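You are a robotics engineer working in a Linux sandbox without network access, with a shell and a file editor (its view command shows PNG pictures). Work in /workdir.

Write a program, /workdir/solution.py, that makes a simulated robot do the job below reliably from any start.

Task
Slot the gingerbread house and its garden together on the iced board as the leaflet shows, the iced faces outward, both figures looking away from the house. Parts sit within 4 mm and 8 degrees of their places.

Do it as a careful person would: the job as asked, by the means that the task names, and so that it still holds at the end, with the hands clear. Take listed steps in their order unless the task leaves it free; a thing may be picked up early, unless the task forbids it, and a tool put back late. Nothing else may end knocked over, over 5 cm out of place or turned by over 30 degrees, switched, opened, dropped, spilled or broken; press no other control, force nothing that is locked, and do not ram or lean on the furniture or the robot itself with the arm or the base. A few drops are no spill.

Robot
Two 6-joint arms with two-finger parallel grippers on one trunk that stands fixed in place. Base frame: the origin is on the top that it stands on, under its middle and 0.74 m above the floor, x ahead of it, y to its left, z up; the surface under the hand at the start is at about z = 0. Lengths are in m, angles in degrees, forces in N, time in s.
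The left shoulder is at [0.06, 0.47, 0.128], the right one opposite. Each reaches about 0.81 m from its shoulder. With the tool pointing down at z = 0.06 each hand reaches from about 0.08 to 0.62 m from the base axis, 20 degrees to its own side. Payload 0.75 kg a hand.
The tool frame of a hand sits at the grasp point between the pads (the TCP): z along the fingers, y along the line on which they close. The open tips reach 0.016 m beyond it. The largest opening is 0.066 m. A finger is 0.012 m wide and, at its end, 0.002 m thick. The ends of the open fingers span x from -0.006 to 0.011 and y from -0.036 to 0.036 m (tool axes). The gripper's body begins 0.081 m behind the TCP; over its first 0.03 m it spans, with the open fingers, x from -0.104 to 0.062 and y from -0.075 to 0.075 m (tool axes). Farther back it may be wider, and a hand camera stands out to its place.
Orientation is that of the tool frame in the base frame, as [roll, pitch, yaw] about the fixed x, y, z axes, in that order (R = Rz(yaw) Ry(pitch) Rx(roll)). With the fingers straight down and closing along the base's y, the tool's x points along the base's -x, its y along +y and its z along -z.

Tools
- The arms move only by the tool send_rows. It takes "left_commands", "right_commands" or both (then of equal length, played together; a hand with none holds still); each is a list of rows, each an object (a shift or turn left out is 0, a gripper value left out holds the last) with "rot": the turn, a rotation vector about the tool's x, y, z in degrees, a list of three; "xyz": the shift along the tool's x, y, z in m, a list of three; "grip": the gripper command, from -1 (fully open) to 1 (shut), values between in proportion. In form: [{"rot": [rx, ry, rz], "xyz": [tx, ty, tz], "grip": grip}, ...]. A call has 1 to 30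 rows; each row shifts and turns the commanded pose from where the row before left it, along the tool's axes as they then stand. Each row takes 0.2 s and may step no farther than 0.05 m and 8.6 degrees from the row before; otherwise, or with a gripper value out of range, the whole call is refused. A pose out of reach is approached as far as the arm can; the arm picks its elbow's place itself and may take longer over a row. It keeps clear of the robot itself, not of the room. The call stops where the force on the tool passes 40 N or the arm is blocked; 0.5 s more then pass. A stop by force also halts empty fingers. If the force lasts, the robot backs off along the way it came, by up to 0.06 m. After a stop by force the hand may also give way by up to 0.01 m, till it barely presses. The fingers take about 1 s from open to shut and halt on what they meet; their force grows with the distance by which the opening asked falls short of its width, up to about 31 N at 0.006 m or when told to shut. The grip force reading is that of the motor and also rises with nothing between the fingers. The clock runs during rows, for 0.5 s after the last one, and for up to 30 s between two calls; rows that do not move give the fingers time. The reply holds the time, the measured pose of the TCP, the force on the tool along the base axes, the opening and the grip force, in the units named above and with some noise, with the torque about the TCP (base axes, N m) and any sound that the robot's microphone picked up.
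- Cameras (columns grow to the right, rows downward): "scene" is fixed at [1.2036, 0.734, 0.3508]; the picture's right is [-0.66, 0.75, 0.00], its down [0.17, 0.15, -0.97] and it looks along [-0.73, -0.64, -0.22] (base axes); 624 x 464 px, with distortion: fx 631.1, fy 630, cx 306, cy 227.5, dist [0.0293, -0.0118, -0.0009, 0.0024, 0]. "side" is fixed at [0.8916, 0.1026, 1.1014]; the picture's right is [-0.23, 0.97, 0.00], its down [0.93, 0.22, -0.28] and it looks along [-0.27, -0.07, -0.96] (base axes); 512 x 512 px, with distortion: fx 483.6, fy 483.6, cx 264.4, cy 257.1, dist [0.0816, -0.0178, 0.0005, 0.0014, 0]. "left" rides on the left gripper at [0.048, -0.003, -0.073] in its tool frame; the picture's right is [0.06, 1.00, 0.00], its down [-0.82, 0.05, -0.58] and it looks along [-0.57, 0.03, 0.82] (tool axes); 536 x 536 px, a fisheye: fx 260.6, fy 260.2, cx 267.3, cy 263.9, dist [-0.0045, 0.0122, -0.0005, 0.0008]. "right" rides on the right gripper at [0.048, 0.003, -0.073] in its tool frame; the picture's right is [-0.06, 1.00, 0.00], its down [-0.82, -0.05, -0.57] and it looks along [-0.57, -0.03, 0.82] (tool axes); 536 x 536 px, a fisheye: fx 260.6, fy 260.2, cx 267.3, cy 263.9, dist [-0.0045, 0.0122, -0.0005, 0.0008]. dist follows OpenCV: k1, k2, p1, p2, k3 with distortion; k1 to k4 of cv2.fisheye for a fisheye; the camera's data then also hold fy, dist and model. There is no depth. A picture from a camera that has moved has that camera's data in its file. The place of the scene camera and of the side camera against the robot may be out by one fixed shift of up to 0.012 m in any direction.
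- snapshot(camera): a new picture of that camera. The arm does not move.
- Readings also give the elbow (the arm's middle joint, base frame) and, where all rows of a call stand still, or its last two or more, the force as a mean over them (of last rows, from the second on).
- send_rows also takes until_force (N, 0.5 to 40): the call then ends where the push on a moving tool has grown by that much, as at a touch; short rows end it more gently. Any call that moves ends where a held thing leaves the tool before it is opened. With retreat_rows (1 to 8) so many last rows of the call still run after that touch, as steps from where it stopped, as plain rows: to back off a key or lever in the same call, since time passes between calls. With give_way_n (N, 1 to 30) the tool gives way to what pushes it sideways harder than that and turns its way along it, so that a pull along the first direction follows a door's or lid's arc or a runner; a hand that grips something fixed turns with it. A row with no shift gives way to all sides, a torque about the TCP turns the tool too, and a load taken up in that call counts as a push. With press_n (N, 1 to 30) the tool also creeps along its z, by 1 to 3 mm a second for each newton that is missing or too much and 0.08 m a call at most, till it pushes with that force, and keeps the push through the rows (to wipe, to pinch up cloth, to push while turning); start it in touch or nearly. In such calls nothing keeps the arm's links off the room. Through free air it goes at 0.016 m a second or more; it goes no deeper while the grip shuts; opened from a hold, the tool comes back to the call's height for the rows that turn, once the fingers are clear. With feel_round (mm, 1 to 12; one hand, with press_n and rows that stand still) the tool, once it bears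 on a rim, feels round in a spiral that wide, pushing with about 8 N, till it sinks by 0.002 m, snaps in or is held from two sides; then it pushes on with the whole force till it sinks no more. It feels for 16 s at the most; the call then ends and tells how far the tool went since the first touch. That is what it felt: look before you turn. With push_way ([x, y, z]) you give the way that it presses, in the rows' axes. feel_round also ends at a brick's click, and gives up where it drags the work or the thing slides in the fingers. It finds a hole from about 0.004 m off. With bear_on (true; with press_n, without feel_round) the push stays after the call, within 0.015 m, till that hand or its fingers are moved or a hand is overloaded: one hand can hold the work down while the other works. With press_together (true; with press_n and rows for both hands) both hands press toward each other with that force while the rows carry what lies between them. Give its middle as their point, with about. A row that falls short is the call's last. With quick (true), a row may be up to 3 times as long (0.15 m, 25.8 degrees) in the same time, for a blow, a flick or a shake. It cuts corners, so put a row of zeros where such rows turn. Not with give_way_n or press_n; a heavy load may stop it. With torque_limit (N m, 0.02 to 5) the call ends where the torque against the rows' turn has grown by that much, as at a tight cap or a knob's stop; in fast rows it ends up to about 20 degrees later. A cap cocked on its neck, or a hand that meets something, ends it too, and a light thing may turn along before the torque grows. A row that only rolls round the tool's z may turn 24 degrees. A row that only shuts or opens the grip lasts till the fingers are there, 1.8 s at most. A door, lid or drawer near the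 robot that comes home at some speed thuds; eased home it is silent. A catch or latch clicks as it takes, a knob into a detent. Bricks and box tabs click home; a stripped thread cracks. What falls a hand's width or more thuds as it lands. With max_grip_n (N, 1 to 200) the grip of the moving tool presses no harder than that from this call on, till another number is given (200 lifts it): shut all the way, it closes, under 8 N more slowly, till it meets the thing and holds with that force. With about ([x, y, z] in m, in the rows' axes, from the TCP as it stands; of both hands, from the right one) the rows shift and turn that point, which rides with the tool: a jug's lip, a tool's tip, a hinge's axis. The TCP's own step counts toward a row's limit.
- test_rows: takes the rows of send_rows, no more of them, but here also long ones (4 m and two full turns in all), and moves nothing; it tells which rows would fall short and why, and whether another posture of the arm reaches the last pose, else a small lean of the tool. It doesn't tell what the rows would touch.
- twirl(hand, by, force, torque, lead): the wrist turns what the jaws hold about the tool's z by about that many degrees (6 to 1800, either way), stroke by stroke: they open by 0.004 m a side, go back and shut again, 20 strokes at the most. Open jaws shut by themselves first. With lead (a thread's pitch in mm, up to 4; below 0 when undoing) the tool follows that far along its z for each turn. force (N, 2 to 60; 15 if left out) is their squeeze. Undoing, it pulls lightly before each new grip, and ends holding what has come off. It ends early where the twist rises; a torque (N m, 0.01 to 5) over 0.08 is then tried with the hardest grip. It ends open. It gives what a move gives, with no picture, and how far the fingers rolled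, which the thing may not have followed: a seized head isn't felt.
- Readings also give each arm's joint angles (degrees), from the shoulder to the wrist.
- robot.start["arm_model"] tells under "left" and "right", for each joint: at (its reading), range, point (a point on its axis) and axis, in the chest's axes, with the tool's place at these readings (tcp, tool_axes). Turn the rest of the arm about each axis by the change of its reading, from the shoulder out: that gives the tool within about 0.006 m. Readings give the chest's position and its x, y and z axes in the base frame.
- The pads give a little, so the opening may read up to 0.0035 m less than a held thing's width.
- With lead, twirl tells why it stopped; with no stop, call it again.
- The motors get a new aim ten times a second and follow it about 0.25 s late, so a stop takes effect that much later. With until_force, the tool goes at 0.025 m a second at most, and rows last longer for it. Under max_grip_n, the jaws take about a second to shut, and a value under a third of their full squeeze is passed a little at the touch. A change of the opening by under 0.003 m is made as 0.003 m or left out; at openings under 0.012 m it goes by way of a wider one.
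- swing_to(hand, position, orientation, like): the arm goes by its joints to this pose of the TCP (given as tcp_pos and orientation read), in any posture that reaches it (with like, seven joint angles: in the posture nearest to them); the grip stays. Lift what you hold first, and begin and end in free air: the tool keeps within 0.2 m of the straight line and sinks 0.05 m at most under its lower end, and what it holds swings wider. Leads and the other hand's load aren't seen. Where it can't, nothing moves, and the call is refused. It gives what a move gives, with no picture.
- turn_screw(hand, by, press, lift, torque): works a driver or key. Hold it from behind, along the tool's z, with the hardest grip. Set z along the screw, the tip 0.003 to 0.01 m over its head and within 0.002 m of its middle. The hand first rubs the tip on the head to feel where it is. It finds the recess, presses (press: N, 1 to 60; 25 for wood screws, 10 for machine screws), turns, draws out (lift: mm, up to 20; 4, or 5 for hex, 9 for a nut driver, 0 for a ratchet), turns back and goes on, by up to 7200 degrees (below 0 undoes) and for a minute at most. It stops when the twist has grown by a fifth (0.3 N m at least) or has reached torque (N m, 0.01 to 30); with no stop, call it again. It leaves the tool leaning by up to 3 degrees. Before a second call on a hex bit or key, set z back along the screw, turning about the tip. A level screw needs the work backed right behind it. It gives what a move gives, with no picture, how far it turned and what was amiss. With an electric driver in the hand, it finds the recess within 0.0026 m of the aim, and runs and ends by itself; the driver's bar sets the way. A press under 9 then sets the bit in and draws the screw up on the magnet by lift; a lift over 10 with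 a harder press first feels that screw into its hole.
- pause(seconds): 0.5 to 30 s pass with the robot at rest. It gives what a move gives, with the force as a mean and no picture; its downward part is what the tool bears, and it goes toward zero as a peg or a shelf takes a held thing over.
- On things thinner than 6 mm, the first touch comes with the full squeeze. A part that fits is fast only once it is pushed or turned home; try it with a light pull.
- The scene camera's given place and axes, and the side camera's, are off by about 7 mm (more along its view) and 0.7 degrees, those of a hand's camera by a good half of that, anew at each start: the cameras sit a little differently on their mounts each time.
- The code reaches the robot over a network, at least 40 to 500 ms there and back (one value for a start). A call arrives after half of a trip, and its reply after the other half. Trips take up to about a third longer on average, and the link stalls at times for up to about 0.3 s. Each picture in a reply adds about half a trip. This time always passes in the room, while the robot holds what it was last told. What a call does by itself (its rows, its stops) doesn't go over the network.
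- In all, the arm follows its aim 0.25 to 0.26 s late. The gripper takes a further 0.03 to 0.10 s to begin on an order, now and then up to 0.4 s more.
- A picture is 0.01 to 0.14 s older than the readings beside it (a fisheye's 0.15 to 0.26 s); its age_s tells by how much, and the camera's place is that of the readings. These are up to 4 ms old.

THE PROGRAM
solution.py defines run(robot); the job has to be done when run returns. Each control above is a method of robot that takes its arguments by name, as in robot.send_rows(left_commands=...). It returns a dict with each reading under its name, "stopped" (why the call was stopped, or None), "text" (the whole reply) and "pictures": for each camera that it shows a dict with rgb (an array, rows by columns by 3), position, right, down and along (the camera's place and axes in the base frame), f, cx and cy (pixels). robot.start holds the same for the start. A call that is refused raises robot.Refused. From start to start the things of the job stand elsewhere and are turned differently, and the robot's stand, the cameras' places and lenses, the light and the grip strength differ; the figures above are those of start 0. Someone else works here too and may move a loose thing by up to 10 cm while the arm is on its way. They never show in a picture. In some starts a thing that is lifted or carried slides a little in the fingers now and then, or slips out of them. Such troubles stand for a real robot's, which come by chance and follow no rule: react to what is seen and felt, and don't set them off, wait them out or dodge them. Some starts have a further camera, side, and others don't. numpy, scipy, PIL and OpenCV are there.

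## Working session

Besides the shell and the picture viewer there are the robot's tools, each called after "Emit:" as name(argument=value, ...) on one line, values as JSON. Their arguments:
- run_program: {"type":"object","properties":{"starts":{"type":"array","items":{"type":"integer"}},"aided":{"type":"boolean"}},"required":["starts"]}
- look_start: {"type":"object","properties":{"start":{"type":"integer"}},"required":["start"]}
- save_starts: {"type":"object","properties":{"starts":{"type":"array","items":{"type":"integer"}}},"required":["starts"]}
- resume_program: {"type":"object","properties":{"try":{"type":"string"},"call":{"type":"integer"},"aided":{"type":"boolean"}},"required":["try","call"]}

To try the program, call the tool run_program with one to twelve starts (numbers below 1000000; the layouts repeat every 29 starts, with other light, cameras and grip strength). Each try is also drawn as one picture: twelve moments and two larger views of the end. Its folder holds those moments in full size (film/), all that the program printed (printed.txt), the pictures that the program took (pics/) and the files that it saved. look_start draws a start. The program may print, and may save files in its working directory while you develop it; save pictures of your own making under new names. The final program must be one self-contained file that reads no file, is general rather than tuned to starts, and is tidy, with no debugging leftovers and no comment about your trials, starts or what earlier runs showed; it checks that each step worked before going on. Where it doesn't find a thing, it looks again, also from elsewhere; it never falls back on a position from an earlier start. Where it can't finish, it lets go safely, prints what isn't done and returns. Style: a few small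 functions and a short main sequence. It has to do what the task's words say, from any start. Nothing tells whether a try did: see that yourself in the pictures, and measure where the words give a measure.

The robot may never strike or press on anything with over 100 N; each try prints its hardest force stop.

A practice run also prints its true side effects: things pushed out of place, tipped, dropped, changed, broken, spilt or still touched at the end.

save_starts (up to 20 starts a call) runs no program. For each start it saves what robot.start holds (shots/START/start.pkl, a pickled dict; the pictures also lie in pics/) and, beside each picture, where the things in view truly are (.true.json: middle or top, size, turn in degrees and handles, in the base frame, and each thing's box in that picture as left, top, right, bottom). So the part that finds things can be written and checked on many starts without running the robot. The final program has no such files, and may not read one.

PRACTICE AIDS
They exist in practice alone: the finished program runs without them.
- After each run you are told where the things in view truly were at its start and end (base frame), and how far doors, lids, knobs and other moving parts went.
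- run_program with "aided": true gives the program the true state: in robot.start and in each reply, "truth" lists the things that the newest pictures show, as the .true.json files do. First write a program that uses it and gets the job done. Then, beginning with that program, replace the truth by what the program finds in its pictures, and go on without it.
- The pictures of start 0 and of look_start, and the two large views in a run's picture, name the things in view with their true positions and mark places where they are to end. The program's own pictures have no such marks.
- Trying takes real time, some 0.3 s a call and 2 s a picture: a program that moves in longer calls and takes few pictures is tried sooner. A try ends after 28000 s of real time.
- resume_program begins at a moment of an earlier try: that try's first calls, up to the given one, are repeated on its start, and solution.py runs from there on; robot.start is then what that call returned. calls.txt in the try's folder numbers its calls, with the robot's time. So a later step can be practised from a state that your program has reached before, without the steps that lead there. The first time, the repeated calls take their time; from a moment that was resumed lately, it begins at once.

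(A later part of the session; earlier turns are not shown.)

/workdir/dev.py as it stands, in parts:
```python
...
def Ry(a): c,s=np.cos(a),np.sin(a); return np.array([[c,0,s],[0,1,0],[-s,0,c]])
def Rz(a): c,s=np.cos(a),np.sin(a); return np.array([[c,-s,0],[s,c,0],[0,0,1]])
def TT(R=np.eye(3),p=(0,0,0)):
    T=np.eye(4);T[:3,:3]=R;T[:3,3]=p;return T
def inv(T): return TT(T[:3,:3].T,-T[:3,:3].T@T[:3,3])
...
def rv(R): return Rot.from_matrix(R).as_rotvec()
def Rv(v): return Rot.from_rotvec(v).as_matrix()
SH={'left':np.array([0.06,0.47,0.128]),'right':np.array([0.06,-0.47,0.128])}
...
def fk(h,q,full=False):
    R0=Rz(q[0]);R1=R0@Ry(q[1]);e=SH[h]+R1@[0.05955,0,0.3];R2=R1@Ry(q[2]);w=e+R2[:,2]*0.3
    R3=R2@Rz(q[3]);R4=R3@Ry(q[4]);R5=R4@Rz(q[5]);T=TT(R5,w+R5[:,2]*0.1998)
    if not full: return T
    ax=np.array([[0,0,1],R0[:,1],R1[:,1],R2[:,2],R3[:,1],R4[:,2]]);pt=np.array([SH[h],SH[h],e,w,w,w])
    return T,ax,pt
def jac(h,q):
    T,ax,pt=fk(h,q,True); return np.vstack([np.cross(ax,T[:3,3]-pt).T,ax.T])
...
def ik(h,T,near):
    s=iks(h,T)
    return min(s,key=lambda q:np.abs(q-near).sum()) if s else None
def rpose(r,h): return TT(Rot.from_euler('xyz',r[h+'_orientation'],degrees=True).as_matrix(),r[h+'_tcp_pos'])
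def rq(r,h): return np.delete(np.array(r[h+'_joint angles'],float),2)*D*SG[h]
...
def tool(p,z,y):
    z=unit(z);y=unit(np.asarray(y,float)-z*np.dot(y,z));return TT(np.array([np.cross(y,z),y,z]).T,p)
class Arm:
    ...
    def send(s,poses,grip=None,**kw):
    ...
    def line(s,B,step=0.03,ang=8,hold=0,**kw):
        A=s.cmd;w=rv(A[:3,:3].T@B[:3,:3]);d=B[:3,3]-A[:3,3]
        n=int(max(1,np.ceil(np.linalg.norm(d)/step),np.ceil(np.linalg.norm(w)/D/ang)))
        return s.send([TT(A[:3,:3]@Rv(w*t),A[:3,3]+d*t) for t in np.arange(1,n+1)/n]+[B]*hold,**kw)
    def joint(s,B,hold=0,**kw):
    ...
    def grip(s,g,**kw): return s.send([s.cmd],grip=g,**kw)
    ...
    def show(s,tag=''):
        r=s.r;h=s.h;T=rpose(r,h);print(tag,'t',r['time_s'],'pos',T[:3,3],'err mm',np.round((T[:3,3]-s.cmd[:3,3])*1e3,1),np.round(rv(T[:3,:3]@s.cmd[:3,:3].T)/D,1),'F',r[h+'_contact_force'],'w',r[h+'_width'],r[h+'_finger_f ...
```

View /workdir/start0/pics/000_side.png

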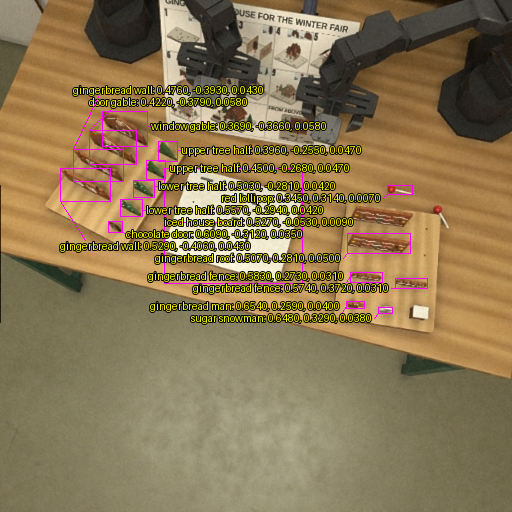

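View /workdir/start0/pics/000_scene.png

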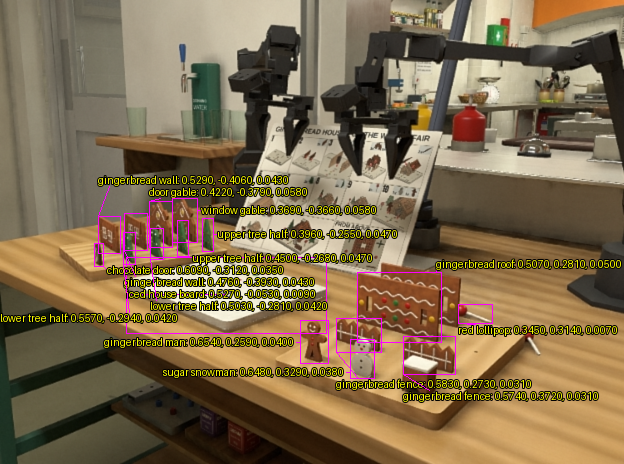

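```bash
cd /workdir && cat > an8.py <<'E'
from dev import *
log=pickle.load(open('runs/008_start0/log.pkl','rb'))
n=0
for e in log:
    if e[0]=='mark':
        n+=1;print('---');
        if n==2: break
        continue
    if e[0]!='move' or n==0: continue
    h=e[1];r=e[3];q=ik(h,rpose(r,h),rq(r,h));qc=ik(h,e[2],q)
    tau=jac(h,q).T@np.r_[r[h+'_contact_force'],r[h+'_torque']]
    print('%6.1f'%r['time_s'],np.round(rq(r,h)/D,1),'ik-rd',np.round((q-rq(r,h))/D,2),'c-q',np.round((qc-q)/D,2),np.round(tau,2))
print(log[5][3]['text'])
E
python an8.py
```

```text
---
   4.8 [40.1 19.5 74.4 10.  70.4 30.1] ik-rd [ 0.   -0.08  0.04 -0.1  -0.04  0.15] c-q [-0.1   0.58  0.56  0.1  -0.36 -0.25] [ 0.34 -2.89 -1.96  0.27  0.01 -0.02]
   5.6 [40.1 19.5 74.5 10.  70.4 30.1] ik-rd [-0.03 -0.03 -0.02 -0.04 -0.05  0.11] c-q [-0.07  0.53  0.52  0.04 -0.35 -0.21] [ 0.65 -1.68 -1.29  0.32 -0.03  0.03]
   6.4 [40.  19.5 74.5 10.  70.4 30.1] ik-rd [ 0.06 -0.04  0.05 -0.03 -0.11  0.09] c-q [-0.06  0.54  0.45  0.03 -0.29 -0.19] [-0.01 -1.96 -1.45  0.1  -0.05  0.02]
   7.2 [40.  19.5 74.5 10.  70.2 30. ] ik-rd [ 0.01 -0.04  0.05 -0.12 -0.07  0.12] c-q [-0.11  0.24  0.2  -0.03 -0.28 -0.27] [0.19 0.1  0.9  0.01 0.93 0.05]
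   8.1 [39.8 19.5 74.4 10.  70.  29.7] ik-rd [-0.04 -0.02  0.01  0.03  0.03  0.09] c-q [ 0.04 -0.08  0.09 -0.33 -0.33 -0.09] [ 0.71  0.19  0.49  0.16  0.55 -0.  ]
   8.9 [39.6 19.5 74.4 10.  70.  29.6] ik-rd [ 0.05  0.   -0.03  0.01 -0.01  0.07] c-q [ 0.05 -0.4  -0.12 -0.46 -0.44 -0.12] [ 0.88  2.71  4.01 -0.07  1.85  0.01]
   9.7 [39.6 19.5 74.3  9.7 69.6 29.6] ik-rd [ 0.   -0.02  0.05 -0.11 -0.03  0.09] c-q [-0.   -0.68 -0.35 -0.19 -0.17 -0.29] [-0.13  0.8  -0.24  0.05 -0.32  0.02]
  10.5 [39.6 19.5 73.9  9.4 69.6 29.6] ik-rd [-0.05 -0.   -0.03 -0.07  0.01  0.06] c-q [-0.05 -1.   -0.12 -0.08 -0.36 -0.41] [ 0.21  2.31  2.52 -0.05  0.9   0.01]
  11.3 [39.3 19.5 73.9  9.5 69.4 29.3] ik-rd [-0.01 -0.02 -0.05 -0.01  0.04  0.01] c-q [ 0.11 -1.28 -0.35 -0.39 -0.34 -0.21] [-0.05  2.41  1.2  -0.17  0.09  0.02]
  12.1 [39.3 19.4 73.6  9.3 69.1 29.3] ik-rd [-0.05 -0.03  0.04 -0.01 -0.04 -0.01] c-q [ 0.05 -1.47 -0.39 -0.34 -0.11 -0.34] [-0.07  1.04 -2.17  0.19 -1.94  0.06]
  12.9 [39.1 19.2 73.6  9.3 69.  28.6] ik-rd [ 0.03 -0.02 -0.02 -0.07 -0.02  0.01] c-q [ 0.07 -1.58 -0.58 -0.43 -0.18  0.19] [ 0.49  2.71  1.1   0.14 -0.08  0.04]
  13.7 [39.  18.9 73.2  9.1 68.9 28.5] ik-rd [-0.   -0.05  0.01  0.04  0.04  0.01] c-q [ 0.1  -1.55 -0.46 -0.49 -0.29  0.14] [-0.31  1.66 -0.79 -0.01 -1.15  0.04]
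  14.5 [38.9 18.7 73.   9.  68.9 28.4] ik-rd [ 0.03 -0.06  0.02 -0.06 -0.1  -0.  ] c-q [ 0.07 -1.64 -0.52 -0.44 -0.3   0.1 ] [-0.34  3.27  1.72 -0.16  0.05  0.03]
  15.3 [38.8 18.2 72.7  8.8 68.5 28.2] ik-rd [ 0.   -0.01  0.03  0.09 -0.04 -0.01] c-q [ 0.1  -1.49 -0.48 -0.54 -0.11  0.16] [ 0.21  1.25 -1.47  0.23 -1.49  0.04]
  16.1 [38.7 18.2 72.3  8.7 68.4 28.1] ik-rd [ 0.04 -0.08  0.12  0.01 -0.03  0.1 ] c-q [ 0.06 -1.72 -0.42 -0.51 -0.17  0.  ] [0.22 3.54 1.87 0.03 0.01 0.05]
  16.9 [38.6 17.9 72.1  8.5 68.4 28. ] ik-rd [ 0.03  0.03 -0.02  0.02 -0.04  0.05] c-q [ 0.07 -1.83 -0.33 -0.47 -0.31  0.  ] [ 0.87  2.73  1.21  0.28 -0.1   0.02]
  17.9 [38.5 17.4 71.9  8.4 67.9 27.9] ik-rd [ 0.02 -0.05  0.09 -0.   -0.04  0.02] c-q [ 0.08 -1.55 -0.49 -0.5   0.04 -0.02] [-0.17  1.36 -1.59  0.12 -1.65  0.06]
  18.6 [38.5 17.3 71.9  8.4 67.8 27.9] ik-rd [ 0.05 -0.    0.02 -0.12 -0.    0.04] c-q [ 0.15 -1.2  -0.17 -0.23  0.25  0.11] [-0.2   0.89 -1.72 -0.1  -1.98 -0.07]
  19.5 [38.6 17.3 72.3  8.4 67.8 27.9] ik-rd [ 0.02  0.01 -0.01 -0.12  0.04  0.19] c-q [ 0.18 -0.91 -0.29 -0.08  0.36  0.11] [-0.76  0.21 -2.74 -0.1  -2.4  -0.03]
  20.3 [38.6 17.3 72.3  8.7 68.1 28. ] ik-rd [ 0.03 -0.08  0.1  -0.04 -0.04  0.08] c-q [ 0.27 -0.52 -0.15 -0.31  0.29  0.27] [-0.36 -0.5  -2.76 -0.05 -2.2  -0.05]
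  21.1 [38.8 17.3 72.4  8.7 68.4 28.3] ik-rd [ 0.01 -0.04 -0.05 -0.02  0.02  0.06] c-q [ 0.19 -0.26  0.15 -0.18  0.08  0.14] [-0.11 -0.54 -0.85  0.07 -0.61 -0.  ]
  21.9 [38.9 17.3 72.7  8.9 68.5 28.4] ik-rd [-0.01 -0.05  0.    0.02 -0.01  0.06] c-q [ 0.21  0.05  0.05 -0.27  0.16  0.19] [-0.45 -0.08  0.24 -0.25 -0.01 -0.04]
  22.7 [38.9 17.3 72.7  9.  68.6 28.5] ik-rd [ 0.05 -0.04  0.01 -0.06 -0.06  0.04] c-q [ 0.25  0.34  0.29 -0.14  0.26  0.26] [-0.62 -2.   -2.37 -0.01 -1.12 -0.01]
  23.6 [39.  17.3 73.6  9.3 68.7 28.5] ik-rd [ 0.04 -0.02 -0.06 -0.1  -0.02  0.12] c-q [ 0.26  0.62 -0.29 -0.25  0.27  0.33] [-0.54 -1.59 -1.97 -0.12 -0.73 -0.09]
  24.4 [39.1 17.3 73.6  9.5 68.7 28.6] ik-rd [-0.01 -0.   -0.01  0.02  0.06  0.04] c-q [ 0.31  0.9  -0.09 -0.42  0.34  0.46] [-0.27 -1.46 -1.24 -0.12 -0.55 -0.07]
  25.2 [39.3 17.6 73.8  9.4 68.9 28.9] ik-rd [ 0.07 -0.09  0.05 -0.08 -0.04  0.16] c-q [ 0.13  0.99 -0.1  -0.07  0.39  0.19] [-0.17 -1.48 -0.27  0.03  0.22  0.03]
  26.0 [39.3 17.7 74.2  9.7 69.1 28.9] ik-rd [ 0.02 -0.04  0.1   0.01 -0.1   0.03] c-q [ 0.28  1.14 -0.3  -0.31  0.4   0.47] [ 0.37 -2.33 -1.84  0.18 -0.44 -0.06]
  26.8 [39.4 18.1 74.3  9.9 69.3 28.9] ik-rd [-0.02 -0.02  0.04 -0.02 -0.07  0.16] c-q [ 0.32  1.02 -0.09 -0.33  0.32  0.49] [-0.43 -2.04 -1.52 -0.11 -0.35 -0.04]
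  27.6 [39.6 18.6 74.4  9.9 69.6 29.2] ik-rd [-0.04 -0.03 -0.04  0.01 -0.03  0.09] c-q [ 0.24  0.83  0.14 -0.21  0.13  0.41] [ 0.17 -1.49 -0.16 -0.02  0.31 -0.07]
  28.4 [39.7 18.8 74.7 10.  69.8 29.8] ik-rd [ 0.02  0.01  0.01 -0.11  0.05  0.1 ] c-q [ 0.18  0.89  0.04 -0.04 -0.   -0.05] [-0.42 -1.01  0.31 -0.15  0.65 -0.  ]
  29.1 [39.7 19.  75.1 10.3 69.8 29.8] ik-rd [ 0.03 -0.05  0.11 -0.07 -0.08  0.06] c-q [ 0.27  1.05 -0.21 -0.23  0.28  0.14] [-0.37 -2.38 -2.13 -0.05 -0.47 -0.02]
  29.9 [39.9 19.6 75.2 10.5 70.2 30. ] ik-rd [-0.02 -0.06  0.01 -0.01 -0.1   0.02] c-q [ 0.22  0.76  0.04 -0.34  0.05  0.13] [ 0.29 -0.26  2.04 -0.14  1.5  -0.05]
  30.7 [40.  19.8 75.2 10.5 70.2 30.1] ik-rd [ 0.02 -0.08  0.   -0.03 -0.08  0.07] c-q [ 0.18  0.88  0.3  -0.17  0.18  0.13] [-0.34 -1.45 -0.84 -0.05 -0.05 -0.06]
  31.5 [40.  19.9 75.2 10.5 70.4 30.1] ik-rd [ 0.03 -0.03  0.01 -0.02 -0.06  0.05] c-q [ 0.07  0.43  0.04 -0.33 -0.19  0.  ] [-0.1  -0.32  0.68 -0.08  0.74  0.01]
  32.3 [39.9 19.9 75.2 10.5 70.3 30. ] ik-rd [ 0.   -0.01 -0.05  0.05 -0.03 -0.01] c-q [ 0.1   0.11 -0.15 -0.55 -0.27  0.01] [ 0.75  0.61  1.67  0.1   1.05 -0.02]
  33.1 [39.9 19.9 75.  10.1 70.3 30. ] ik-rd [ 0.04 -0.05  0.07 -0.05 -0.1   0.1 ] c-q [-0.04 -0.15 -0.32 -0.2  -0.35 -0.25] [ 0.4   1.98  3.57 -0.06  1.89  0.03]
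  33.9 [39.7 19.9 74.5 10.1 70.3 29.8] ik-rd [-0.02 -0.01 -0.01  0.06 -0.   -0.01] c-q [ 0.12 -0.49  0.01 -0.46 -0.6  -0.09] [ 0.72  2.23  3.66 -0.13  1.97 -0.03]
  35.1 [36.7 15.6 71.8  5.3 64.8 24.8] ik-rd [ 0.01  0.02 -0.05 -0.01  0.02  0.12] c-q [ 0.09 -1.22 -1.25 -0.59 -0.12 -0.22] [0.26 3.31 1.9  0.09 0.36 0.05]
  35.9 [36.7 15.6 71.8  5.3 64.7 24.8] ik-rd [-0.03 -0.06 -0.   -0.08 -0.02  0.05] c-q [ 0.13 -1.14 -1.3  -0.52  0.02 -0.15] [0.02 2.78 1.22 0.04 0.06 0.06]
  36.7 [36.7 15.5 71.8  5.3 64.7 24.8] ik-rd [-0.06 -0.02  0.02 -0.01 -0.1  -0.03] c-q [ 0.16 -1.08 -1.32 -0.59  0.1  -0.07] [ 0.17  2.83  1.1   0.12 -0.08  0.1 ]
  37.5 [36.7 15.5 71.7  5.3 64.7 24.8] ik-rd [-0.04 -0.06  0.1  -0.06 -0.14 -0.02] c-q [ 0.14 -1.04 -1.3  -0.54  0.14 -0.08] [ 0.44  2.87  0.82  0.21 -0.31  0.07]
  38.3 [36.7 15.5 71.7  5.2 64.6 24.8] ik-rd [-0.03 -0.01 -0.04 -0.03  0.05  0.12] c-q [ 0.13 -1.09 -1.16 -0.47  0.05 -0.22] [ 0.79  2.81  0.98  0.34 -0.19  0.08]
  39.5 [39.3 18.5 74.2  9.7 69.4 29.3] ik-rd [-0.07 -0.01  0.1   0.01 -0.02 -0.07] c-q [ 0.57  0.91  0.2  -0.01  0.32  0.47] [-0.27 -2.26 -1.87 -0.06 -0.72 -0.06]
  40.3 [39.3 18.5 74.5  9.7 69.4 29.4] ik-rd [ 0.06  0.02 -0.06 -0.1   0.05  0.03] c-q [0.44 0.88 0.06 0.1  0.25 0.27] [-0.41 -2.47 -1.72 -0.11 -0.37 -0.05]
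  41.1 [39.4 18.6 74.5  9.7 69.4 29.4] ik-rd [-0.06 -0.04 -0.08 -0.05  0.11  0.02] c-q [0.46 0.84 0.08 0.05 0.19 0.28] [-0.03 -1.59 -1.21  0.01 -0.33 -0.04]
  41.9 [39.4 18.6 74.5  9.7 69.4 29.4] ik-rd [-0.01 -0.02 -0.   -0.06  0.02  0.05] c-q [0.41 0.82 0.   0.06 0.28 0.25] [-0.26 -2.34 -1.57 -0.09 -0.31 -0.09]
  42.7 [39.4 18.6 74.6  9.7 69.5 29.4] ik-rd [-0.01 -0.04 -0.03 -0.05 -0.15  0.05] c-q [ 0.41  0.84 -0.07  0.05  0.35  0.25] [-0.56 -1.35 -0.86 -0.22 -0.18 -0.05]
  45.7 [ 44.9  41.7  44.8 -19.8  50.7 -29.5] ik-rd [-0.01 -0.06  0.12 -0.04 -0.11  0.14] c-q [ 0.11  0.36  0.08 -0.16 -0.59 -0.64] [-2.18  1.14  4.51  0.04  4.05  0.07]
---
time_s: 6.4
left_tcp_pos: [0.3346, 0.3993, 0.2464]
left_orientation: [179.9, -0.8, 179.9]
left_contact_force: [7.6, -2.4, 1.8]
left_mean force: [7.83, -2.74, 1.73]
left_torque: [-0.01, -0.26, 0.05]
left_width: 0.0659
left_finger_force: 0.1
left_joint angles: [14.4, -13.7, 0.0, 101.3, 0.1, 93.3, 14.2]
left_elbow: [0.047, 0.4732, 0.4341]
right_tcp_pos: [0.4291, -0.1171, 0.1805]
right_orientation: [163.4, 8.2, -173.4]
right_contact_force: [0.6, 0.5, 4.6]
right_mean force: [0.3, 1.08, 4.88]
right_torque: [-0.26, 0.23, 0.02]
right_width: 0.0659
right_finger_force: 0.0
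right_joint angles: [40.0, 19.5, 0.0, 74.5, 10.0, 70.4, 30.1]
right_elbow: [0.18, -0.369, 0.391]
right joints allow a turn about the tool's z of: [140.0, -200.0]
chest position: [0.0, -0.0001, 0.1282]
chest axes: [[1.0, 0.0, 0.0], [0.0, 1.0, 0.0], [0.0, 0.0, 1.0]]
```

```bash
cd /workdir && cat runs/007_start0/solution.py; tail -30 runs/007_start0/printed.txt | cut -c1-200
```

```text
import sys; sys.path.insert(0,'/workdir')
from dev import *
CAL={h:pickle.load(open(f'/workdir/w/cal0_{h}.pkl','rb')) for h in SH}
def true(a):
    return fk(a.h,ik(a.h,rpose(a.r,a.h),a.q)+CAL[a.h][0])
def qof(a,T,near=None):
    q=ik(a.h,T,a.q if near is None else near); return None if q is None else q-CAL[a.h][0]
def settle(a,q,n=5,tol=0.0006):
    T=fk(a.h,q)
    for i in range(n):
        M=rpose(a.r,a.h);e=T[:3,3]-M[:3,3];w=rv(T[:3,:3]@M[:3,:3].T)
        if np.linalg.norm(e)<tol: break
        a.line(TT(Rv(w*0.8)@a.cmd[:3,:3],a.cmd[:3,3]+e*0.9),hold=1)
    print('   settle',i,np.round(e*1e3,1))
def run(robot):
    log=[];L=Arm(robot,'left',log);R=Arm(robot,'right',log)
    th=json.load(open('/workdir/shots/0/pics/000_side.true.json'))['things']
    th.append({'name':'chimney','centre':[0.642,0.399,0.037],'yaw':95,'foot_top_z':[0.02,0.055],'size':[0.03,0.03,0.03]})
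    L.line(TT(L.cmd[:3,:3],[0.33,0.4,0.25]))
    R.line(TT(R.cmd[:3,:3],[0.33,-0.3,0.3]))
    for k in (14,13,5,4,16):
        t=th[k];a,o=(R,L) if t['centre'][1]<0 else (L,R);sg=1 if a is L else -1
        n=Rz(t['yaw']*D)[:,1];u=Rz(t['yaw']*D)[:,0];top=np.r_[t['centre'][:2],t['foot_top_z'][1]]
        c=[]
        for tilt in (0,10,-10,20,-20,30,-30,40,-40,50,-50):
            z=np.array([0,0,-1])*np.cos(tilt*D)+u*np.sin(tilt*D)
            for s in (1,-1):
                G=tool(top-[0,0,0.003 if 'gable' not in t['name'] and 'upper' not in t['name'] else 0.012],z,n*s)
                if ap(G,[-0.104,0,-0.081])[2]<0.05: continue
                q=qof(a,G,np.array([0,0,1.5,0,1.5,0]));qu=qof(a,TT(p=[0,0,0.025])@G,np.array([0,0,1.5,0,1.5,0]))
                if q is not None and qu is not None and qu[2]>14*D and abs(q[5])<150*D: c.append((abs(tilt)+abs(q[5]),G,q,tilt))
        if not c: print('no grasp',t['name']);continue
        _,G,q,tilt=min(c,key=lambda x:x[0]);print(t['name'],tilt,q/D)
        U=TT(p=[0,0,0.025])@G;qu=qof(a,U,q);qh=qu.copy();qh[1]-=0.22
        a.joint(qh,grip=0 if k!=16 else -1);a.joint(qu,hold=1);settle(a,qu);a.snap('pre %d'%k)
        a.line(TT(p=[0,0,-0.025])@a.cmd,step=0.01,hold=1);settle(a,q);a.snap('at %d'%k)
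        a.grip(1);a.show('grip');a.snap('held %d'%k);back=a.cmd.copy()
        a.line(TT(p=[0,0,0.028])@a.cmd,step=0.006);a.show('up');a.joint(qh);a.snap('up %d'%k)
        Tg=inv(G)@TT(Rz(t['yaw']*D),t['centre'])
        Tp=TT(Rz(0 if a is L else np.pi),[0.40,sg*0.13,0.17])
        qv=qof(a,Tp@inv(Tg),np.array([0,0,1.5,0,1.5,0]))
        if qv is None: Tp=Tp@TT(Rz(np.pi));qv=qof(a,Tp@inv(Tg),np.array([0,0,1.5,0,1.5,0]))
        a.joint(qv,hold=2);a.snap('air %d'%k);Tp=true(a)@Tg
        for dx,dz,dist in ((0,0,0.125),(0.04,0.03,0.12),(-0.03,-0.02,0.12))+(((0.07,0.05,0.11),(-0.02,0.1,0.1),(0.06,-0.04,0.12)) if k==16 else ()):
            cp=Tp[:3,3]+[dx,-sg*dist,dz];z=unit(Tp[:3,3]-cp+[0,0,-0.005])
            T=tool(cp,z,[-sg*-1,0,0])
            if T[2,0]>0: T=T@TT(Rz(np.pi))
            T=T@TT(p=-CAM[o.h][:3,3]);qo=qof(o,T,np.array([0,0,1.5,0,0.5,0]))
            if qo is None: print('no view');continue
            o.joint(qo,hold=3);o.snap(('part',k,Tp,true(a)))
        o.line(TT(p=[0,-sg*0.1,0.05])@o.cmd)
        a.joint(qh);a.joint(qu,hold=1);settle(a,qof(a,TT(p=[0,0,0.018])@G,q),n=8,tol=0.0003)
        a.line(TT(p=[0,0,-0.022])@a.cmd,step=0.004,until_force=12);a.show('back');print(np.round((true(a)-G)[:3,3]*1e3,1))
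        a.grip(0 if k!=16 else -1);a.line(TT(p=[0,0,0.03])@a.cmd);a.joint(qh,grip=-1)
    o=R;a=L
    a.joint(qof(a,tool([0.40,0.08,0.17],[0,0,-1],[0,1,0]),np.array([0,0,1.5,0,1.5,0])),grip=0)
    for rot in (0,90,180):
        q=a.q.copy();q[5]=(-45+rot)*D if rot<180 else 135*D;a.joint(q,hold=2);G=true(a)
        cp=ap(G,[0,0,-0.06])+[0,-0.2,0];T=tool(cp,[0,1,-0.25],[1,0,0])
        if T[2,0]>0: T=T@TT(Rz(np.pi))
        o.joint(qof(o,T@TT(p=-CAM[o.h][:3,3]),np.array([0,0,1.5,0,0.5,0])),hold=3);o.snap(('grip',rot,G));log.append(('scene',robot.snapshot(camera='scene')['pictures']['scene'],G))
    o.line(TT(p=[0,-0.15,0.08])@o.cmd)
    a.line(TT(p=[0,0.1,0.08])@a.cmd,grip=-1)
    for p in ([0.345,0.334,0.16],[0.345,0.36,0.06],[0.345,0.34,0.04]):
        a.joint(qof(a,tool(p,[0,0,-1],[1,0,0]),np.array([0,0,1.5,0,1.5,0])),hold=3);a.snap('lolli')
    pickle.dump(log,open('log.pkl','wb'))
back t 117.7 pos [0.5748 0.3715 0.0553] err mm [0. 0. 0.] [0. 0. 0.] F [-4.4, 0.4, -1.3] w 0.0046 30.8 stopped in row 6 (left hand): the force on the tool changed by as much as was asked; the commande
[ 1.1 -0.5  5.8]
sugar snowman -20 [ -6.7475  58.7402  27.9568 -20.6114  89.3575  75.4947]
   settle 1 [ 0.  -0.5  0.1]
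   settle 4 [-0.1 -0.9 -1.9]
grip t 132.9 pos [0.6488 0.33   0.0754] err mm [-6.   6.5 -7.7] [1.6 1.9 0.9] F [4.1, -0.7, 0.5] w 0.005 31.1 None
up t 134.6 pos [0.6487 0.3293 0.1085] err mm [-6.1  5.8 -2.6] [1.4 0.9 0.6] F [-8.0, 1.8, 1.2] w 0.005 30.6 None
   settle 7 [-0.2  0.1 -3.7]
STOPPED stopped in row 4 (left hand): the force on the tool changed by as much as was asked; the commanded pose now lies on the row's line, as far along as the tool got
back t 169.6 pos [0.6466 0.3297 0.083 ] err mm [0. 0. 0.] [0. 0. 0.] F [-24.1, 2.9, -2.5] w 0.0048 31.6 stopped in row 4 (left hand): the force on the tool changed by as much as was asked; the command
[-0.7 -0.  19.5]
gingerbread man -40 [ -7.7171  59.721   31.5167 -40.4752  81.0669  78.778 ]
   settle 4 [0.  0.6 4. ]
   settle 4 [-0.9 -0.2 -3. ]
grip t 188.4 pos [0.6533 0.2608 0.0713] err mm [ -3.1  -0.4 -33.1] [0.3 2.3 0.1] F [29.3, -3.4, -0.8] w 0.005 31.1 None
up t 190.4 pos [0.655  0.2605 0.1143] err mm [ -1.4  -0.7 -18.1] [0.  0.9 0.2] F [6.7, -1.0, 2.0] w 0.0048 31.3 None
   settle 7 [-1.5 -0.2 -2. ]
back t 227.8 pos [0.654  0.2589 0.0815] err mm [-1.6 -1.3 -9.7] [-0.   0.4  0.3] F [13.3, -0.9, 6.6] w 0.0048 31.0 None
[-0.  -1.3 10.9]
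chimney 0 [-6.5614 58.6352 27.7705 -1.0725 93.9515 75.9997]
   settle 4 [ 1.4 -0.9 13.4]
   settle 4 [-1.3 -0.2 -6.9]
grip t 248.4 pos [0.6409 0.3993 0.0537] err mm [ -4.8  -0.2 -24.8] [-0.1  1.6  0.3] F [18.7, -0.9, 1.3] w 0.0221 31.0 None
up t 250.2 pos [0.6423 0.3994 0.0962] err mm [ -3.4  -0.1 -10.3] [-0.2  0.1  0.3] F [-7.0, 2.1, 1.0] w 0.0221 30.5 None
no view
STOPPED stopped in row 7 (right hand): the force on the tool passed its limit at 40 N (the readings are from after the stop) (hand on the other arm); the commanded pose is now the measured one
   settle 7 [0.1 0.3 0.7]
STOPPED stopped in row 3 (left hand): the force on the tool changed by as much as was asked; the commanded pose now lies on the row's line, as far along as the tool got
back t 289.8 pos [0.641  0.4009 0.0702] err mm [0. 0. 0.] [0. 0. 0.] F [-6.7, 0.6, -5.5] w 0.0221 31.0 stopped in row 3 (left hand): the force on the tool changed by as much as was asked; the commande
[ 0.   1.5 17.9]
```

```bash
cd /workdir && cat > solution.py <<'E'
import sys; sys.path.insert(0,'/workdir')
from dev import *
CAL={h:pickle.load(open(f'/workdir/w/cal0_{h}.pkl','rb')) for h in SH}
def true(a): return fk(a.h,ik(a.h,rpose(a.r,a.h),a.q)+CAL[a.h][0])
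def qof(a,T,near=None):
    q=ik(a.h,T,a.q if near is None else near); return None if q is None else q-CAL[a.h][0]
def dither(a,amp=1.6,n=8):
    qc=ik(a.h,a.cmd,a.q);A=np.array([0.25,1,0.6,0.3,0.3,0.3])*amp*D
    a.send([fk(a.h,qc+A*(-1)**i*(1-i/n)) for i in range(n)]+[a.cmd])
def settle(a,q,n=5,tol=0.0006):
    T=fk(a.h,q)
    for i in range(n):
        M=rpose(a.r,a.h);e=T[:3,3]-M[:3,3];w=rv(T[:3,:3]@M[:3,:3].T)
        if np.linalg.norm(e)<tol: break
        a.line(TT(Rv(w*0.8)@a.cmd[:3,:3],a.cmd[:3,3]+e*0.9),hold=1)
def run(robot):
    log=[];L=Arm(robot,'left',log);R=Arm(robot,'right',log)
    th=json.load(open('/workdir/shots/0/pics/000_side.true.json'))['things']
    L.line(TT(L.cmd[:3,:3],[0.33,0.4,0.25]))
    R.line(TT(R.cmd[:3,:3],[0.33,-0.3,0.3]))
    k=10;t=th[k];a=R
    n=Rz(t['yaw']*D)[:,1];u=Rz(t['yaw']*D)[:,0];top=np.r_[t['centre'][:2],t['foot_top_z'][1]]
    G=tool(top-[0,0,0.003],[0,0,-1],n);q=qof(a,G)
    if abs(q[5])>90*D: G=G@TT(Rz(np.pi));q=qof(a,G)
    U=TT(p=[0,0,0.03])@G;qu=qof(a,U,q);qh=qu.copy();qh[1]-=0.22
    a.joint(qh,grip=0);a.joint(qu,hold=1);settle(a,qu)
    a.line(TT(p=[0,0,-0.03])@a.cmd,step=0.01,hold=1);settle(a,q);a.grip(1);a.show('grip')
    G=true(a);F=TT(Rz(t['yaw']*D),G[:3,3])
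    def rel():
        E=inv(F)@true(a)@inv(G)@F;return np.round(np.r_[E[:3,3]*1e3,rv(E[:3,:3])/D],1)
    for dx,dy,yaw,tilt,rad,pr in ((0,0,0,0,3,8),(0,1.5,0,0,3,8),(0,-1.5,0,0,3,8),(1.5,2.5,0,0,4,8),(-1.5,-2.5,0,0,4,8),(0,1.5,2,0,4,8),(0,-1.5,-2,0,4,8),(0,1.5,2,3,4,8),(0,-1.5,-2,3,4,8),(2,2,3,0,4,12),(0,2,0,0,4,4)):
        a.line(TT(p=[0,0,0.03])@a.cmd,step=0.006)
        W=F@TT(Rz(yaw*D)@Ry(tilt*D),[dx*1e-3,dy*1e-3,0.015])@inv(F)@G
        settle(a,qof(a,W),n=6);print('want',dx,dy,yaw,tilt,rad,pr,'is',rel());t0=a.r['time_s']
        way=(a.cmd[:3,:3].T@[0,0,-1]).tolist()
        r=a.send([a.cmd]*2,press_n=pr,feel_round=rad,push_way=way);a.cmd=rpose(r,a.h)
        print('   ->',rel(),'dt %.1f'%(r['time_s']-t0),r['right_contact_force'],'|',r['text'].split('time_s')[0].strip()[:400],'|',r['text'].split('chest axes')[1][70:400].strip())
        print('   ',[(x['centre'],x['yaw'],x['tilt']) for x in robot.snapshot(camera='side')['truth'] if 'wall' in x['name']])
    print(r['text'])
    a.grip(0);a.line(TT(p=[0,0,0.05])@a.cmd)
    pickle.dump(log,open('log.pkl','wb'))
E
```

```text
(no output)
```

Emit:
run_program(starts=[0], aided=true)

```text
start 0: the program ran to its end; ended at 281 s after 107 calls; force stops 0; side effects: none; picture: runs/009_start0/film.png
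truly, at the start (base frame, m): iced house board middle [0.527, -0.053, 0.009], turned -92.0 degrees; chocolate door middle [0.609, -0.312, 0.035], turned 76.0 degrees; door gable middle [0.422, -0.379, 0.058], turned 76.0 degrees; window gable middle [0.369, -0.366, 0.058], turned 76.0 degrees; gingerbread man middle [0.654, 0.259, 0.04], turned 95.0 degrees; sugar snowman middle [0.648, 0.329, 0.038], turned 95.0 degrees; gingerbread wall middle [0.476, -0.393, 0.043], turned 76.0 degrees; lower tree half middle [0.503, -0.281, 0.042], turned 76.0 degrees; upper tree half middle [0.45, -0.268, 0.047], turned 76.0 degrees; gingerbread fence middle [0.583, 0.273, 0.031], turned 95.0 degrees; gingerbread wall middle [0.529, -0.406, 0.043], turned 76.0 degrees; lower tree half middle [0.557, -0.294, 0.042], turned 76.0 degrees; upper tree half middle [0.396, -0.255, 0.047], turned 76.0 degrees; gingerbread fence middle [0.574, 0.372, 0.031], turned 95.0 degrees; gingerbread roof middle [0.507, 0.281, 0.05], turned 95.0 degrees; red lollipop middle [0.345, 0.314, 0.007], turned 6.0 degrees
truly, at the end (base frame, m): iced house board middle [0.527, -0.053, 0.009], turned -92.0 degrees; chocolate door middle [0.604, -0.312, 0.035], turned 76.0 degrees; door gable middle [0.417, -0.377, 0.058], turned 76.0 degrees; window gable middle [0.363, -0.363, 0.058], turned 75.0 degrees; gingerbread man middle [0.654, 0.259, 0.04], turned 95.0 degrees; sugar snowman middle [0.648, 0.329, 0.038], turned 95.0 degrees; gingerbread wall middle [0.47, -0.391, 0.043], turned 76.0 degrees; lower tree half middle [0.499, -0.28, 0.042], turned 75.0 degrees; upper tree half middle [0.446, -0.266, 0.047], turned 75.0 degrees; gingerbread fence middle [0.583, 0.273, 0.031], turned 95.0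 degrees; gingerbread wall middle [0.523, -0.405, 0.043], turned 76.0 degrees; lower tree half middle [0.552, -0.294, 0.042], turned 76.0 degrees; upper tree half middle [0.393, -0.252, 0.047], turned 75.0 degrees; gingerbread fence middle [0.574, 0.372, 0.031], turned 95.0 degrees; gingerbread roof middle [0.507, 0.281, 0.05], turned 95.0 degrees; red lollipop middle [0.345, 0.314, 0.007], turned 6.0 degrees
ght hand): it sank and bears again, or is held from two sides; the commanded pose is now the measured one
    [([0.474, -0.392, 0.043], 76.0, 0), ([0.526, -0.404, 0.043], 77.0, 2)]
want -1.5 -2.5 0 0 4 8 is [-1.4 -3.1 15.3 -0.1 -0.  -0.1]
   -> [ 8.2 -6.7  5.7 -1.1 -0.7  0.4] dt 13.4 [-8.4, 1.8, 12.1] |  | 
    [([0.473, -0.392, 0.043], 76.0, 0), ([0.537, -0.4, 0.053], 77.0, 0)]
want 0 1.5 2 0 4 8 is [-0.3  2.7 15.1 -0.1 -0.   2. ]
   -> [-2.   2.8  5.1 -3.  -1.2  2. ] dt 18.4 [-17.0, -2.7, 12.2] |  | 
    [([0.473, -0.392, 0.043], 76.0, 0), ([0.526, -0.407, 0.053], 79.0, 3)]
want 0 -1.5 -2 0 4 8 is [-0.2 -1.  12.3  0.1  0.1 -2.1]
   -> [-1.3 -2.7  4.5 -1.2 -0.6 -1.3] dt 17.8 [-16.3, -3.1, 11.4] |  | 
    [([0.472, -0.393, 0.043], 76.0, 0), ([0.531, -0.408, 0.053], 75.0, 1)]
want 0 1.5 2 3 4 8 is [ 0.5  1.4 15.7 -0.1  3.   2.2]
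   -> [ 7.  -0.2 -6.7 -0.5  1.4  2.5] dt 18.0 [14.3, 6.6, 15.1] |  | 
    [([0.477, -0.388, 0.043], 77.0, 0), ([0.53, -0.4, 0.043], 79.0, 0)]
want 0 -1.5 -2 3 4 8 is [ 0.1 -2.  15.2  0.   3.3 -1.9]
   -> [10.  -5.   3.1 -3.3  1.3 -1.6] dt 14.2 [-17.6, 0.0, 12.9] |  | 
    [([0.47, -0.391, 0.043], 76.0, 0), ([0.536, -0.398, 0.053], 75.0, 1)]
want 2 2 3 0 4 12 is [ 1.7  1.6 14.8  0.2  0.1  2.9]
   -> [11.6  1.6  2.8 -2.8 -1.1  3.3] dt 14.2 [-15.6, -0.4, 13.3] |  | 
    [([0.47, -0.391, 0.043], 76.0, 0), ([0.53, -0.395, 0.053], 80.0, 1)]
want 0 2 0 0 4 4 is [-0.2  2.4 13.4  0.1  0.   0.1]
   -> [ 0.9  6.2 -7.  -1.4 -0.3 -0. ] dt 18.6 [0.2, -3.6, 6.6] |  | 
    [([0.47, -0.391, 0.043], 76.0, 0), ([0.523, -0.404, 0.044], 76.0, 1)]
time_s: 278.9
left_tcp_pos: [0.3318, 0.4004, 0.2491]
left_orientation: [-179.9, -0.4, 179.9]
left_contact_force: [-1.0, 1.0, -0.1]
left_mean force: [0.03, 0.05, -0.02]
left_torque: [0.01, -0.03, 0.04]
left_width: 0.0659
left_finger_force: 0.0
left_joint angles: [14.2, -14.6, 0.0, 101.6, 0.2, 93.4, 14.1]
left_elbow: [0.043, 0.4739, 0.433]
right_tcp_pos: [0.5227, -0.4026, 0.0655]
right_orientation: [-179.7, 4.0, -107.6]
right_contact_force: [0.2, -3.6, 6.6]
right_mean force: [1.46, -0.84, 8.35]
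right_torque: [0.08, 0.05, 0.11]
right_width: 0.0046
right_finger_force: 30.9
right_joint angles: [6.8, 25.2, 0.0, 86.2, 3.8, 66.8, -67.1]
right_elbow: [0.24, -0.449, 0.3741]
right joints allow a turn about the tool's z of: [240.0, -100.0]
the right tool went since the first touch: [-0.004, 0.0018, -0.0098]
chest position: [0.0, -0.0001, 0.1282]
chest axes: [[1.0, 0.0, 0.0001], [0.0, 1.0, -0.0001], [-0.0001, 0.0001, 1.0]]
```

```bash
cd /workdir && cut -c1-260 runs/009_start0/printed.txt | head -50; python - <<'E'
import pickle
log=pickle.load(open('runs/009_start0/log.pkl','rb'))
for e in log:
    if e[0]=='move' and 'feel_round' in e[4]: print(e[3]['stopped'], {k:v for k,v in e[3].items() if 'went' in k})
E
```

```text
grip t 21.3 pos [ 0.5286 -0.4048  0.0726] err mm [0.  1.5 0.4] [ 0.7 -0.2  0.2] F [-3.9, 0.1, 1.9] w 0.0046 31.1 None
want 0 0 0 0 3 8 is [-0.   0.1 14.9  0.3  0.1 -0.2]
   -> [ 0.7  0.3  8.5 -3.4 -1.4  0.7] dt 18.1 [12.3, 2.3, 12.2] |  | 
    [([0.475, -0.393, 0.043], 76.0, 0), ([0.53, -0.405, 0.053], 77.0, 4)]
want 0 1.5 0 0 3 8 is [ 0.4  0.8 15.1 -0.   0.  -0.1]
   -> [ 1.1  0.5  8.2 -1.1 -0.4 -0.8] dt 17.6 [-12.4, -2.8, 5.2] |  | 
    [([0.473, -0.392, 0.043], 76.0, 0), ([0.529, -0.405, 0.053], 75.0, 2)]
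want 0 -1.5 0 0 3 8 is [ 0.5 -0.5 13.4  0.3  0.3  0.1]
   -> [ 1.2 -1.7  6.8 -1.2 -0.5 -0.4] dt 17.8 [-0.4, -0.4, 11.1] |  | 
    [([0.473, -0.392, 0.043], 76.0, 0), ([0.531, -0.405, 0.053], 76.0, 2)]
want 1.5 2.5 0 0 4 8 is [ 2.3  2.6 16.2 -0.3 -0.1 -0.2]
STOPPED stopped in row 2 (right hand): it sank and bears again, or is held from two sides; the commanded pose is now the measured one
   -> [ 1.4  3.1 -3.2 -2.6 -0.7  1.1] dt 14.8 [-4.9, 0.9, 0.2] |  | opped in row 2 (right hand): it sank and bears again, or is held from two sides; the commanded pose is now the measured one
    [([0.474, -0.392, 0.043], 76.0, 0), ([0.526, -0.404, 0.043], 77.0, 2)]
want -1.5 -2.5 0 0 4 8 is [-1.4 -3.1 15.3 -0.1 -0.  -0.1]
   -> [ 8.2 -6.7  5.7 -1.1 -0.7  0.4] dt 13.4 [-8.4, 1.8, 12.1] |  | 
    [([0.473, -0.392, 0.043], 76.0, 0), ([0.537, -0.4, 0.053], 77.0, 0)]
want 0 1.5 2 0 4 8 is [-0.3  2.7 15.1 -0.1 -0.   2. ]
   -> [-2.   2.8  5.1 -3.  -1.2  2. ] dt 18.4 [-17.0, -2.7, 12.2] |  | 
    [([0.473, -0.392, 0.043], 76.0, 0), ([0.526, -0.407, 0.053], 79.0, 3)]
want 0 -1.5 -2 0 4 8 is [-0.2 -1.  12.3  0.1  0.1 -2.1]
   -> [-1.3 -2.7  4.5 -1.2 -0.6 -1.3] dt 17.8 [-16.3, -3.1, 11.4] |  | 
    [([0.472, -0.393, 0.043], 76.0, 0), ([0.531, -0.408, 0.053], 75.0, 1)]
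want 0 1.5 2 3 4 8 is [ 0.5  1.4 15.7 -0.1  3.   2.2]
   -> [ 7.  -0.2 -6.7 -0.5  1.4  2.5] dt 18.0 [14.3, 6.6, 15.1] |  | 
    [([0.477, -0.388, 0.043], 77.0, 0), ([0.53, -0.4, 0.043], 79.0, 0)]
want 0 -1.5 -2 3 4 8 is [ 0.1 -2.  15.2  0.   3.3 -1.9]
   -> [10.  -5.   3.1 -3.3  1.3 -1.6] dt 14.2 [-17.6, 0.0, 12.9] |  | 
    [([0.47, -0.391, 0.043], 76.0, 0), ([0.536, -0.398, 0.053], 75.0, 1)]
want 2 2 3 0 4 12 is [ 1.7  1.6 14.8  0.2  0.1  2.9]
   -> [11.6  1.6  2.8 -2.8 -1.1  3.3] dt 14.2 [-15.6, -0.4, 13.3] |  | 
    [([0.47, -0.391, 0.043], 76.0, 0), ([0.53, -0.395, 0.053], 80.0, 1)]
want 0 2 0 0 4 4 is [-0.2  2.4 13.4  0.1  0.   0.1]
   -> [ 0.9  6.2 -7.  -1.4 -0.3 -0. ] dt 18.6 [0.2, -3.6, 6.6] |  | 
    [([0.47, -0.391, 0.043], 76.0, 0), ([0.523, -0.404, 0.044], 76.0, 1)]
time_s: 278.9
left_tcp_pos: [0.3318, 0.4004, 0.2491]
left_orientation: [-179.9, -0.4, 179.9]
left_contact_force: [-1.0, 1.0, -0.1]
left_mean force: [0.03, 0.05, -0.02]
left_torque: [0.01, -0.03, 0.04]
left_width: 0.0659
left_finger_force: 0.0
left_joint angles: [14.2, -14.6, 0.0, 101.6, 0.2, 93.4, 14.1]
left_elbow: [0.043, 0.4739, 0.433]
right_tcp_pos: [0.5227, -0.4026, 0.0655]
right_orientation: [-179.7, 4.0, -107.6]
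right_contact_force: [0.2, -3.6, 6.6]
right_mean force: [1.46, -0.84, 8.35]
right_torque: [0.08, 0.05, 0.11]
None {'the right tool went since the first touch': [-0.0013, 0.0004, -0.001]}
None {'the right tool went since the first touch': [-0.0013, 0.0005, -0.001]}
None {'the right tool went since the first touch': [-0.0014, 0.0, -0.001]}
stopped in row 2 (right hand): it sank and bears again, or is held from two sides; the commanded pose is now the measured one {'the right tool went since the first touch': [-0.0018, -0.0006, -0.0103]}
None {'the right tool went since the first touch': [0.0046, 0.0083, -0.0006]}
None {'the right tool went since the first touch': [-0.0009, -0.0019, -0.0007]}
None {'the right tool went since the first touch': [0.0014, -0.0014, -0.0012]}
None {'the right tool went since the first touch': [0.0043, 0.005, -0.0083]}
None {'the right tool went since the first touch': [0.0036, 0.0082, -0.0005]}
None {'the right tool went since the first touch': [0.0026, 0.0096, -0.0008]}
None {'the right tool went since the first touch': [-0.004, 0.0018, -0.0098]}
```

```bash
cd /workdir
cat shots/0/pics/000_right.json; cat > solution.py <<'E'
import sys; sys.path.insert(0,'/workdir')
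from dev import *
def dither(a,amp=1.6,n=8):
    qc=ik(a.h,a.cmd,a.q);A=np.array([0.25,1,0.6,0.3,0.3,0.3])*amp*D
    a.send([fk(a.h,qc+A*(-1)**i*(1-i/n)) for i in range(n)]+[a.cmd])
def run(robot):
    log=[];L=Arm(robot,'left',log);a=Arm(robot,'right',log)
    L.line(TT(L.cmd[:3,:3],[0.33,0.4,0.25]))
    q=np.array([45,35,60,15,70,30])*D;a.joint(q,hold=1);T0=a.cmd.copy()
    rad=np.array([1,1,0])/2**.5;tan=np.array([-1,1,0])/2**.5;up=np.array([0,0,1.])
    def mark(s): log.append(('mark',s))
    def step(d,n,hold=0):
        for i in range(n): a.line(TT(p=d)@a.cmd,hold=hold)
    a.line(TT(p=up*0.04)@T0);a.line(T0);mark('still');step(up*0,3);mark('tiny');step(up*1e-6,8)
    a.line(TT(p=up*0.04)@T0);a.line(T0);mark('down .5');step(-up*5e-4,16)
    a.line(TT(p=up*0.04)@T0);a.line(T0);mark('down 2');step(-up*2e-3,10)
    mark('tan');step(tan*4e-4,12);mark('-tan');step(-tan*4e-4,14)
    mark('rad');step(rad*4e-4,12);mark('-rad');step(-rad*4e-4,14)
    mark('dither')
    for d in (up,-up,rad,-rad,tan,-tan):
        a.line(TT(p=d*0.04)@T0);a.line(T0);dither(a)
    mark('slow down')
    for i in range(5):
        a.line(TT(p=up*0.04)@T0);a.line(T0,step=0.002)
    pickle.dump(log,open('log.pkl','wb'))
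E
cat > an10.py <<'E'
from dev import *
import sys
log=pickle.load(open(sys.argv[1]+'/log.pkl','rb'))
n=0;B=Rz(45*D)
for e in log:
    if e[0]=='mark': print('---',e[1]);n+=1;continue
    if e[0]!='move' or n==0: continue
    h=e[1];r=e[3];M=rpose(r,h);q=ik(h,M,rq(r,h));qc=ik(h,e[2],q)
    if n==1: O=e[2][:3,3]
    print('%5.1f'%r['time_s'],'cmd',np.round((e[2][:3,3]-O)@B*1e3,1),'is',np.round((M[:3,3]-O)@B*1e3,1),'c-q',np.round((qc-q)/D,2))
E
```

```text
{"position": [0.2861, -0.1156, 0.3109], "right": [0.057, 0.9983, -0.0095], "down": [0.8211, -0.0414, 0.5692], "along": [0.5679, -0.0402, -0.8221], "f": 260.6, "cx": 267.3, "cy": 263.9, "fy": 260.2, "dist": [-0.0045, 0.0122, -0.0005, 0.0008], "model": "fisheye", "age_s": 0.236}
```

Emit:
run_program(starts=[0])

```text
start 0: the program ran to its end; ended at 137 s after 125 calls; force stops 0; side effects: none; picture: runs/010_start0/film.png
truly, at the start (base frame, m): iced house board middle [0.527, -0.053, 0.009], turned -92.0 degrees; chocolate door middle [0.609, -0.312, 0.035], turned 76.0 degrees; door gable middle [0.422, -0.379, 0.058], turned 76.0 degrees; window gable middle [0.369, -0.366, 0.058], turned 76.0 degrees; gingerbread man middle [0.654, 0.259, 0.04], turned 95.0 degrees; sugar snowman middle [0.648, 0.329, 0.038], turned 95.0 degrees; gingerbread wall middle [0.476, -0.393, 0.043], turned 76.0 degrees; lower tree half middle [0.503, -0.281, 0.042], turned 76.0 degrees; upper tree half middle [0.45, -0.268, 0.047], turned 76.0 degrees; gingerbread fence middle [0.583, 0.273, 0.031], turned 95.0 degrees; gingerbread wall middle [0.529, -0.406, 0.043], turned 76.0 degrees; lower tree half middle [0.557, -0.294, 0.042], turned 76.0 degrees; upper tree half middle [0.396, -0.255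, 0.047], turned 76.0 degrees; gingerbread fence middle [0.574, 0.372, 0.031], turned 95.0 degrees; gingerbread roof middle [0.507, 0.281, 0.05], turned 95.0 degrees; red lollipop middle [0.345, 0.314, 0.007], turned 6.0 degrees
truly, at the end (base frame, m): iced house board middle [0.527, -0.053, 0.009], turned -92.0 degrees; chocolate door middle [0.609, -0.312, 0.035], turned 76.0 degrees; door gable middle [0.422, -0.379, 0.058], turned 76.0 degrees; window gable middle [0.369, -0.366, 0.058], turned 76.0 degrees; gingerbread man middle [0.654, 0.259, 0.04], turned 95.0 degrees; sugar snowman middle [0.648, 0.329, 0.038], turned 95.0 degrees; gingerbread wall middle [0.476, -0.393, 0.043], turned 76.0 degrees; lower tree half middle [0.503, -0.281, 0.042], turned 76.0 degrees; upper tree half middle [0.45, -0.268, 0.047], turned 76.0 degrees; gingerbread fence middle [0.583, 0.273, 0.031], turned 95.0 degrees; gingerbread wall middle [0.529, -0.406, 0.043], turned 76.0 degrees; lower tree half middle [0.557, -0.294, 0.042], turned 76.0 degrees; upper tree half middle [0.396, -0.255, 0.047], turned 76.0 degrees; gingerbread fence middle [0.574, 0.372, 0.031], turned 95.0 degrees; gingerbread roof middle [0.507, 0.281, 0.05], turned 95.0 degrees; red lollipop middle [0.345, 0.314, 0.007], turned 6.0 degrees
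```

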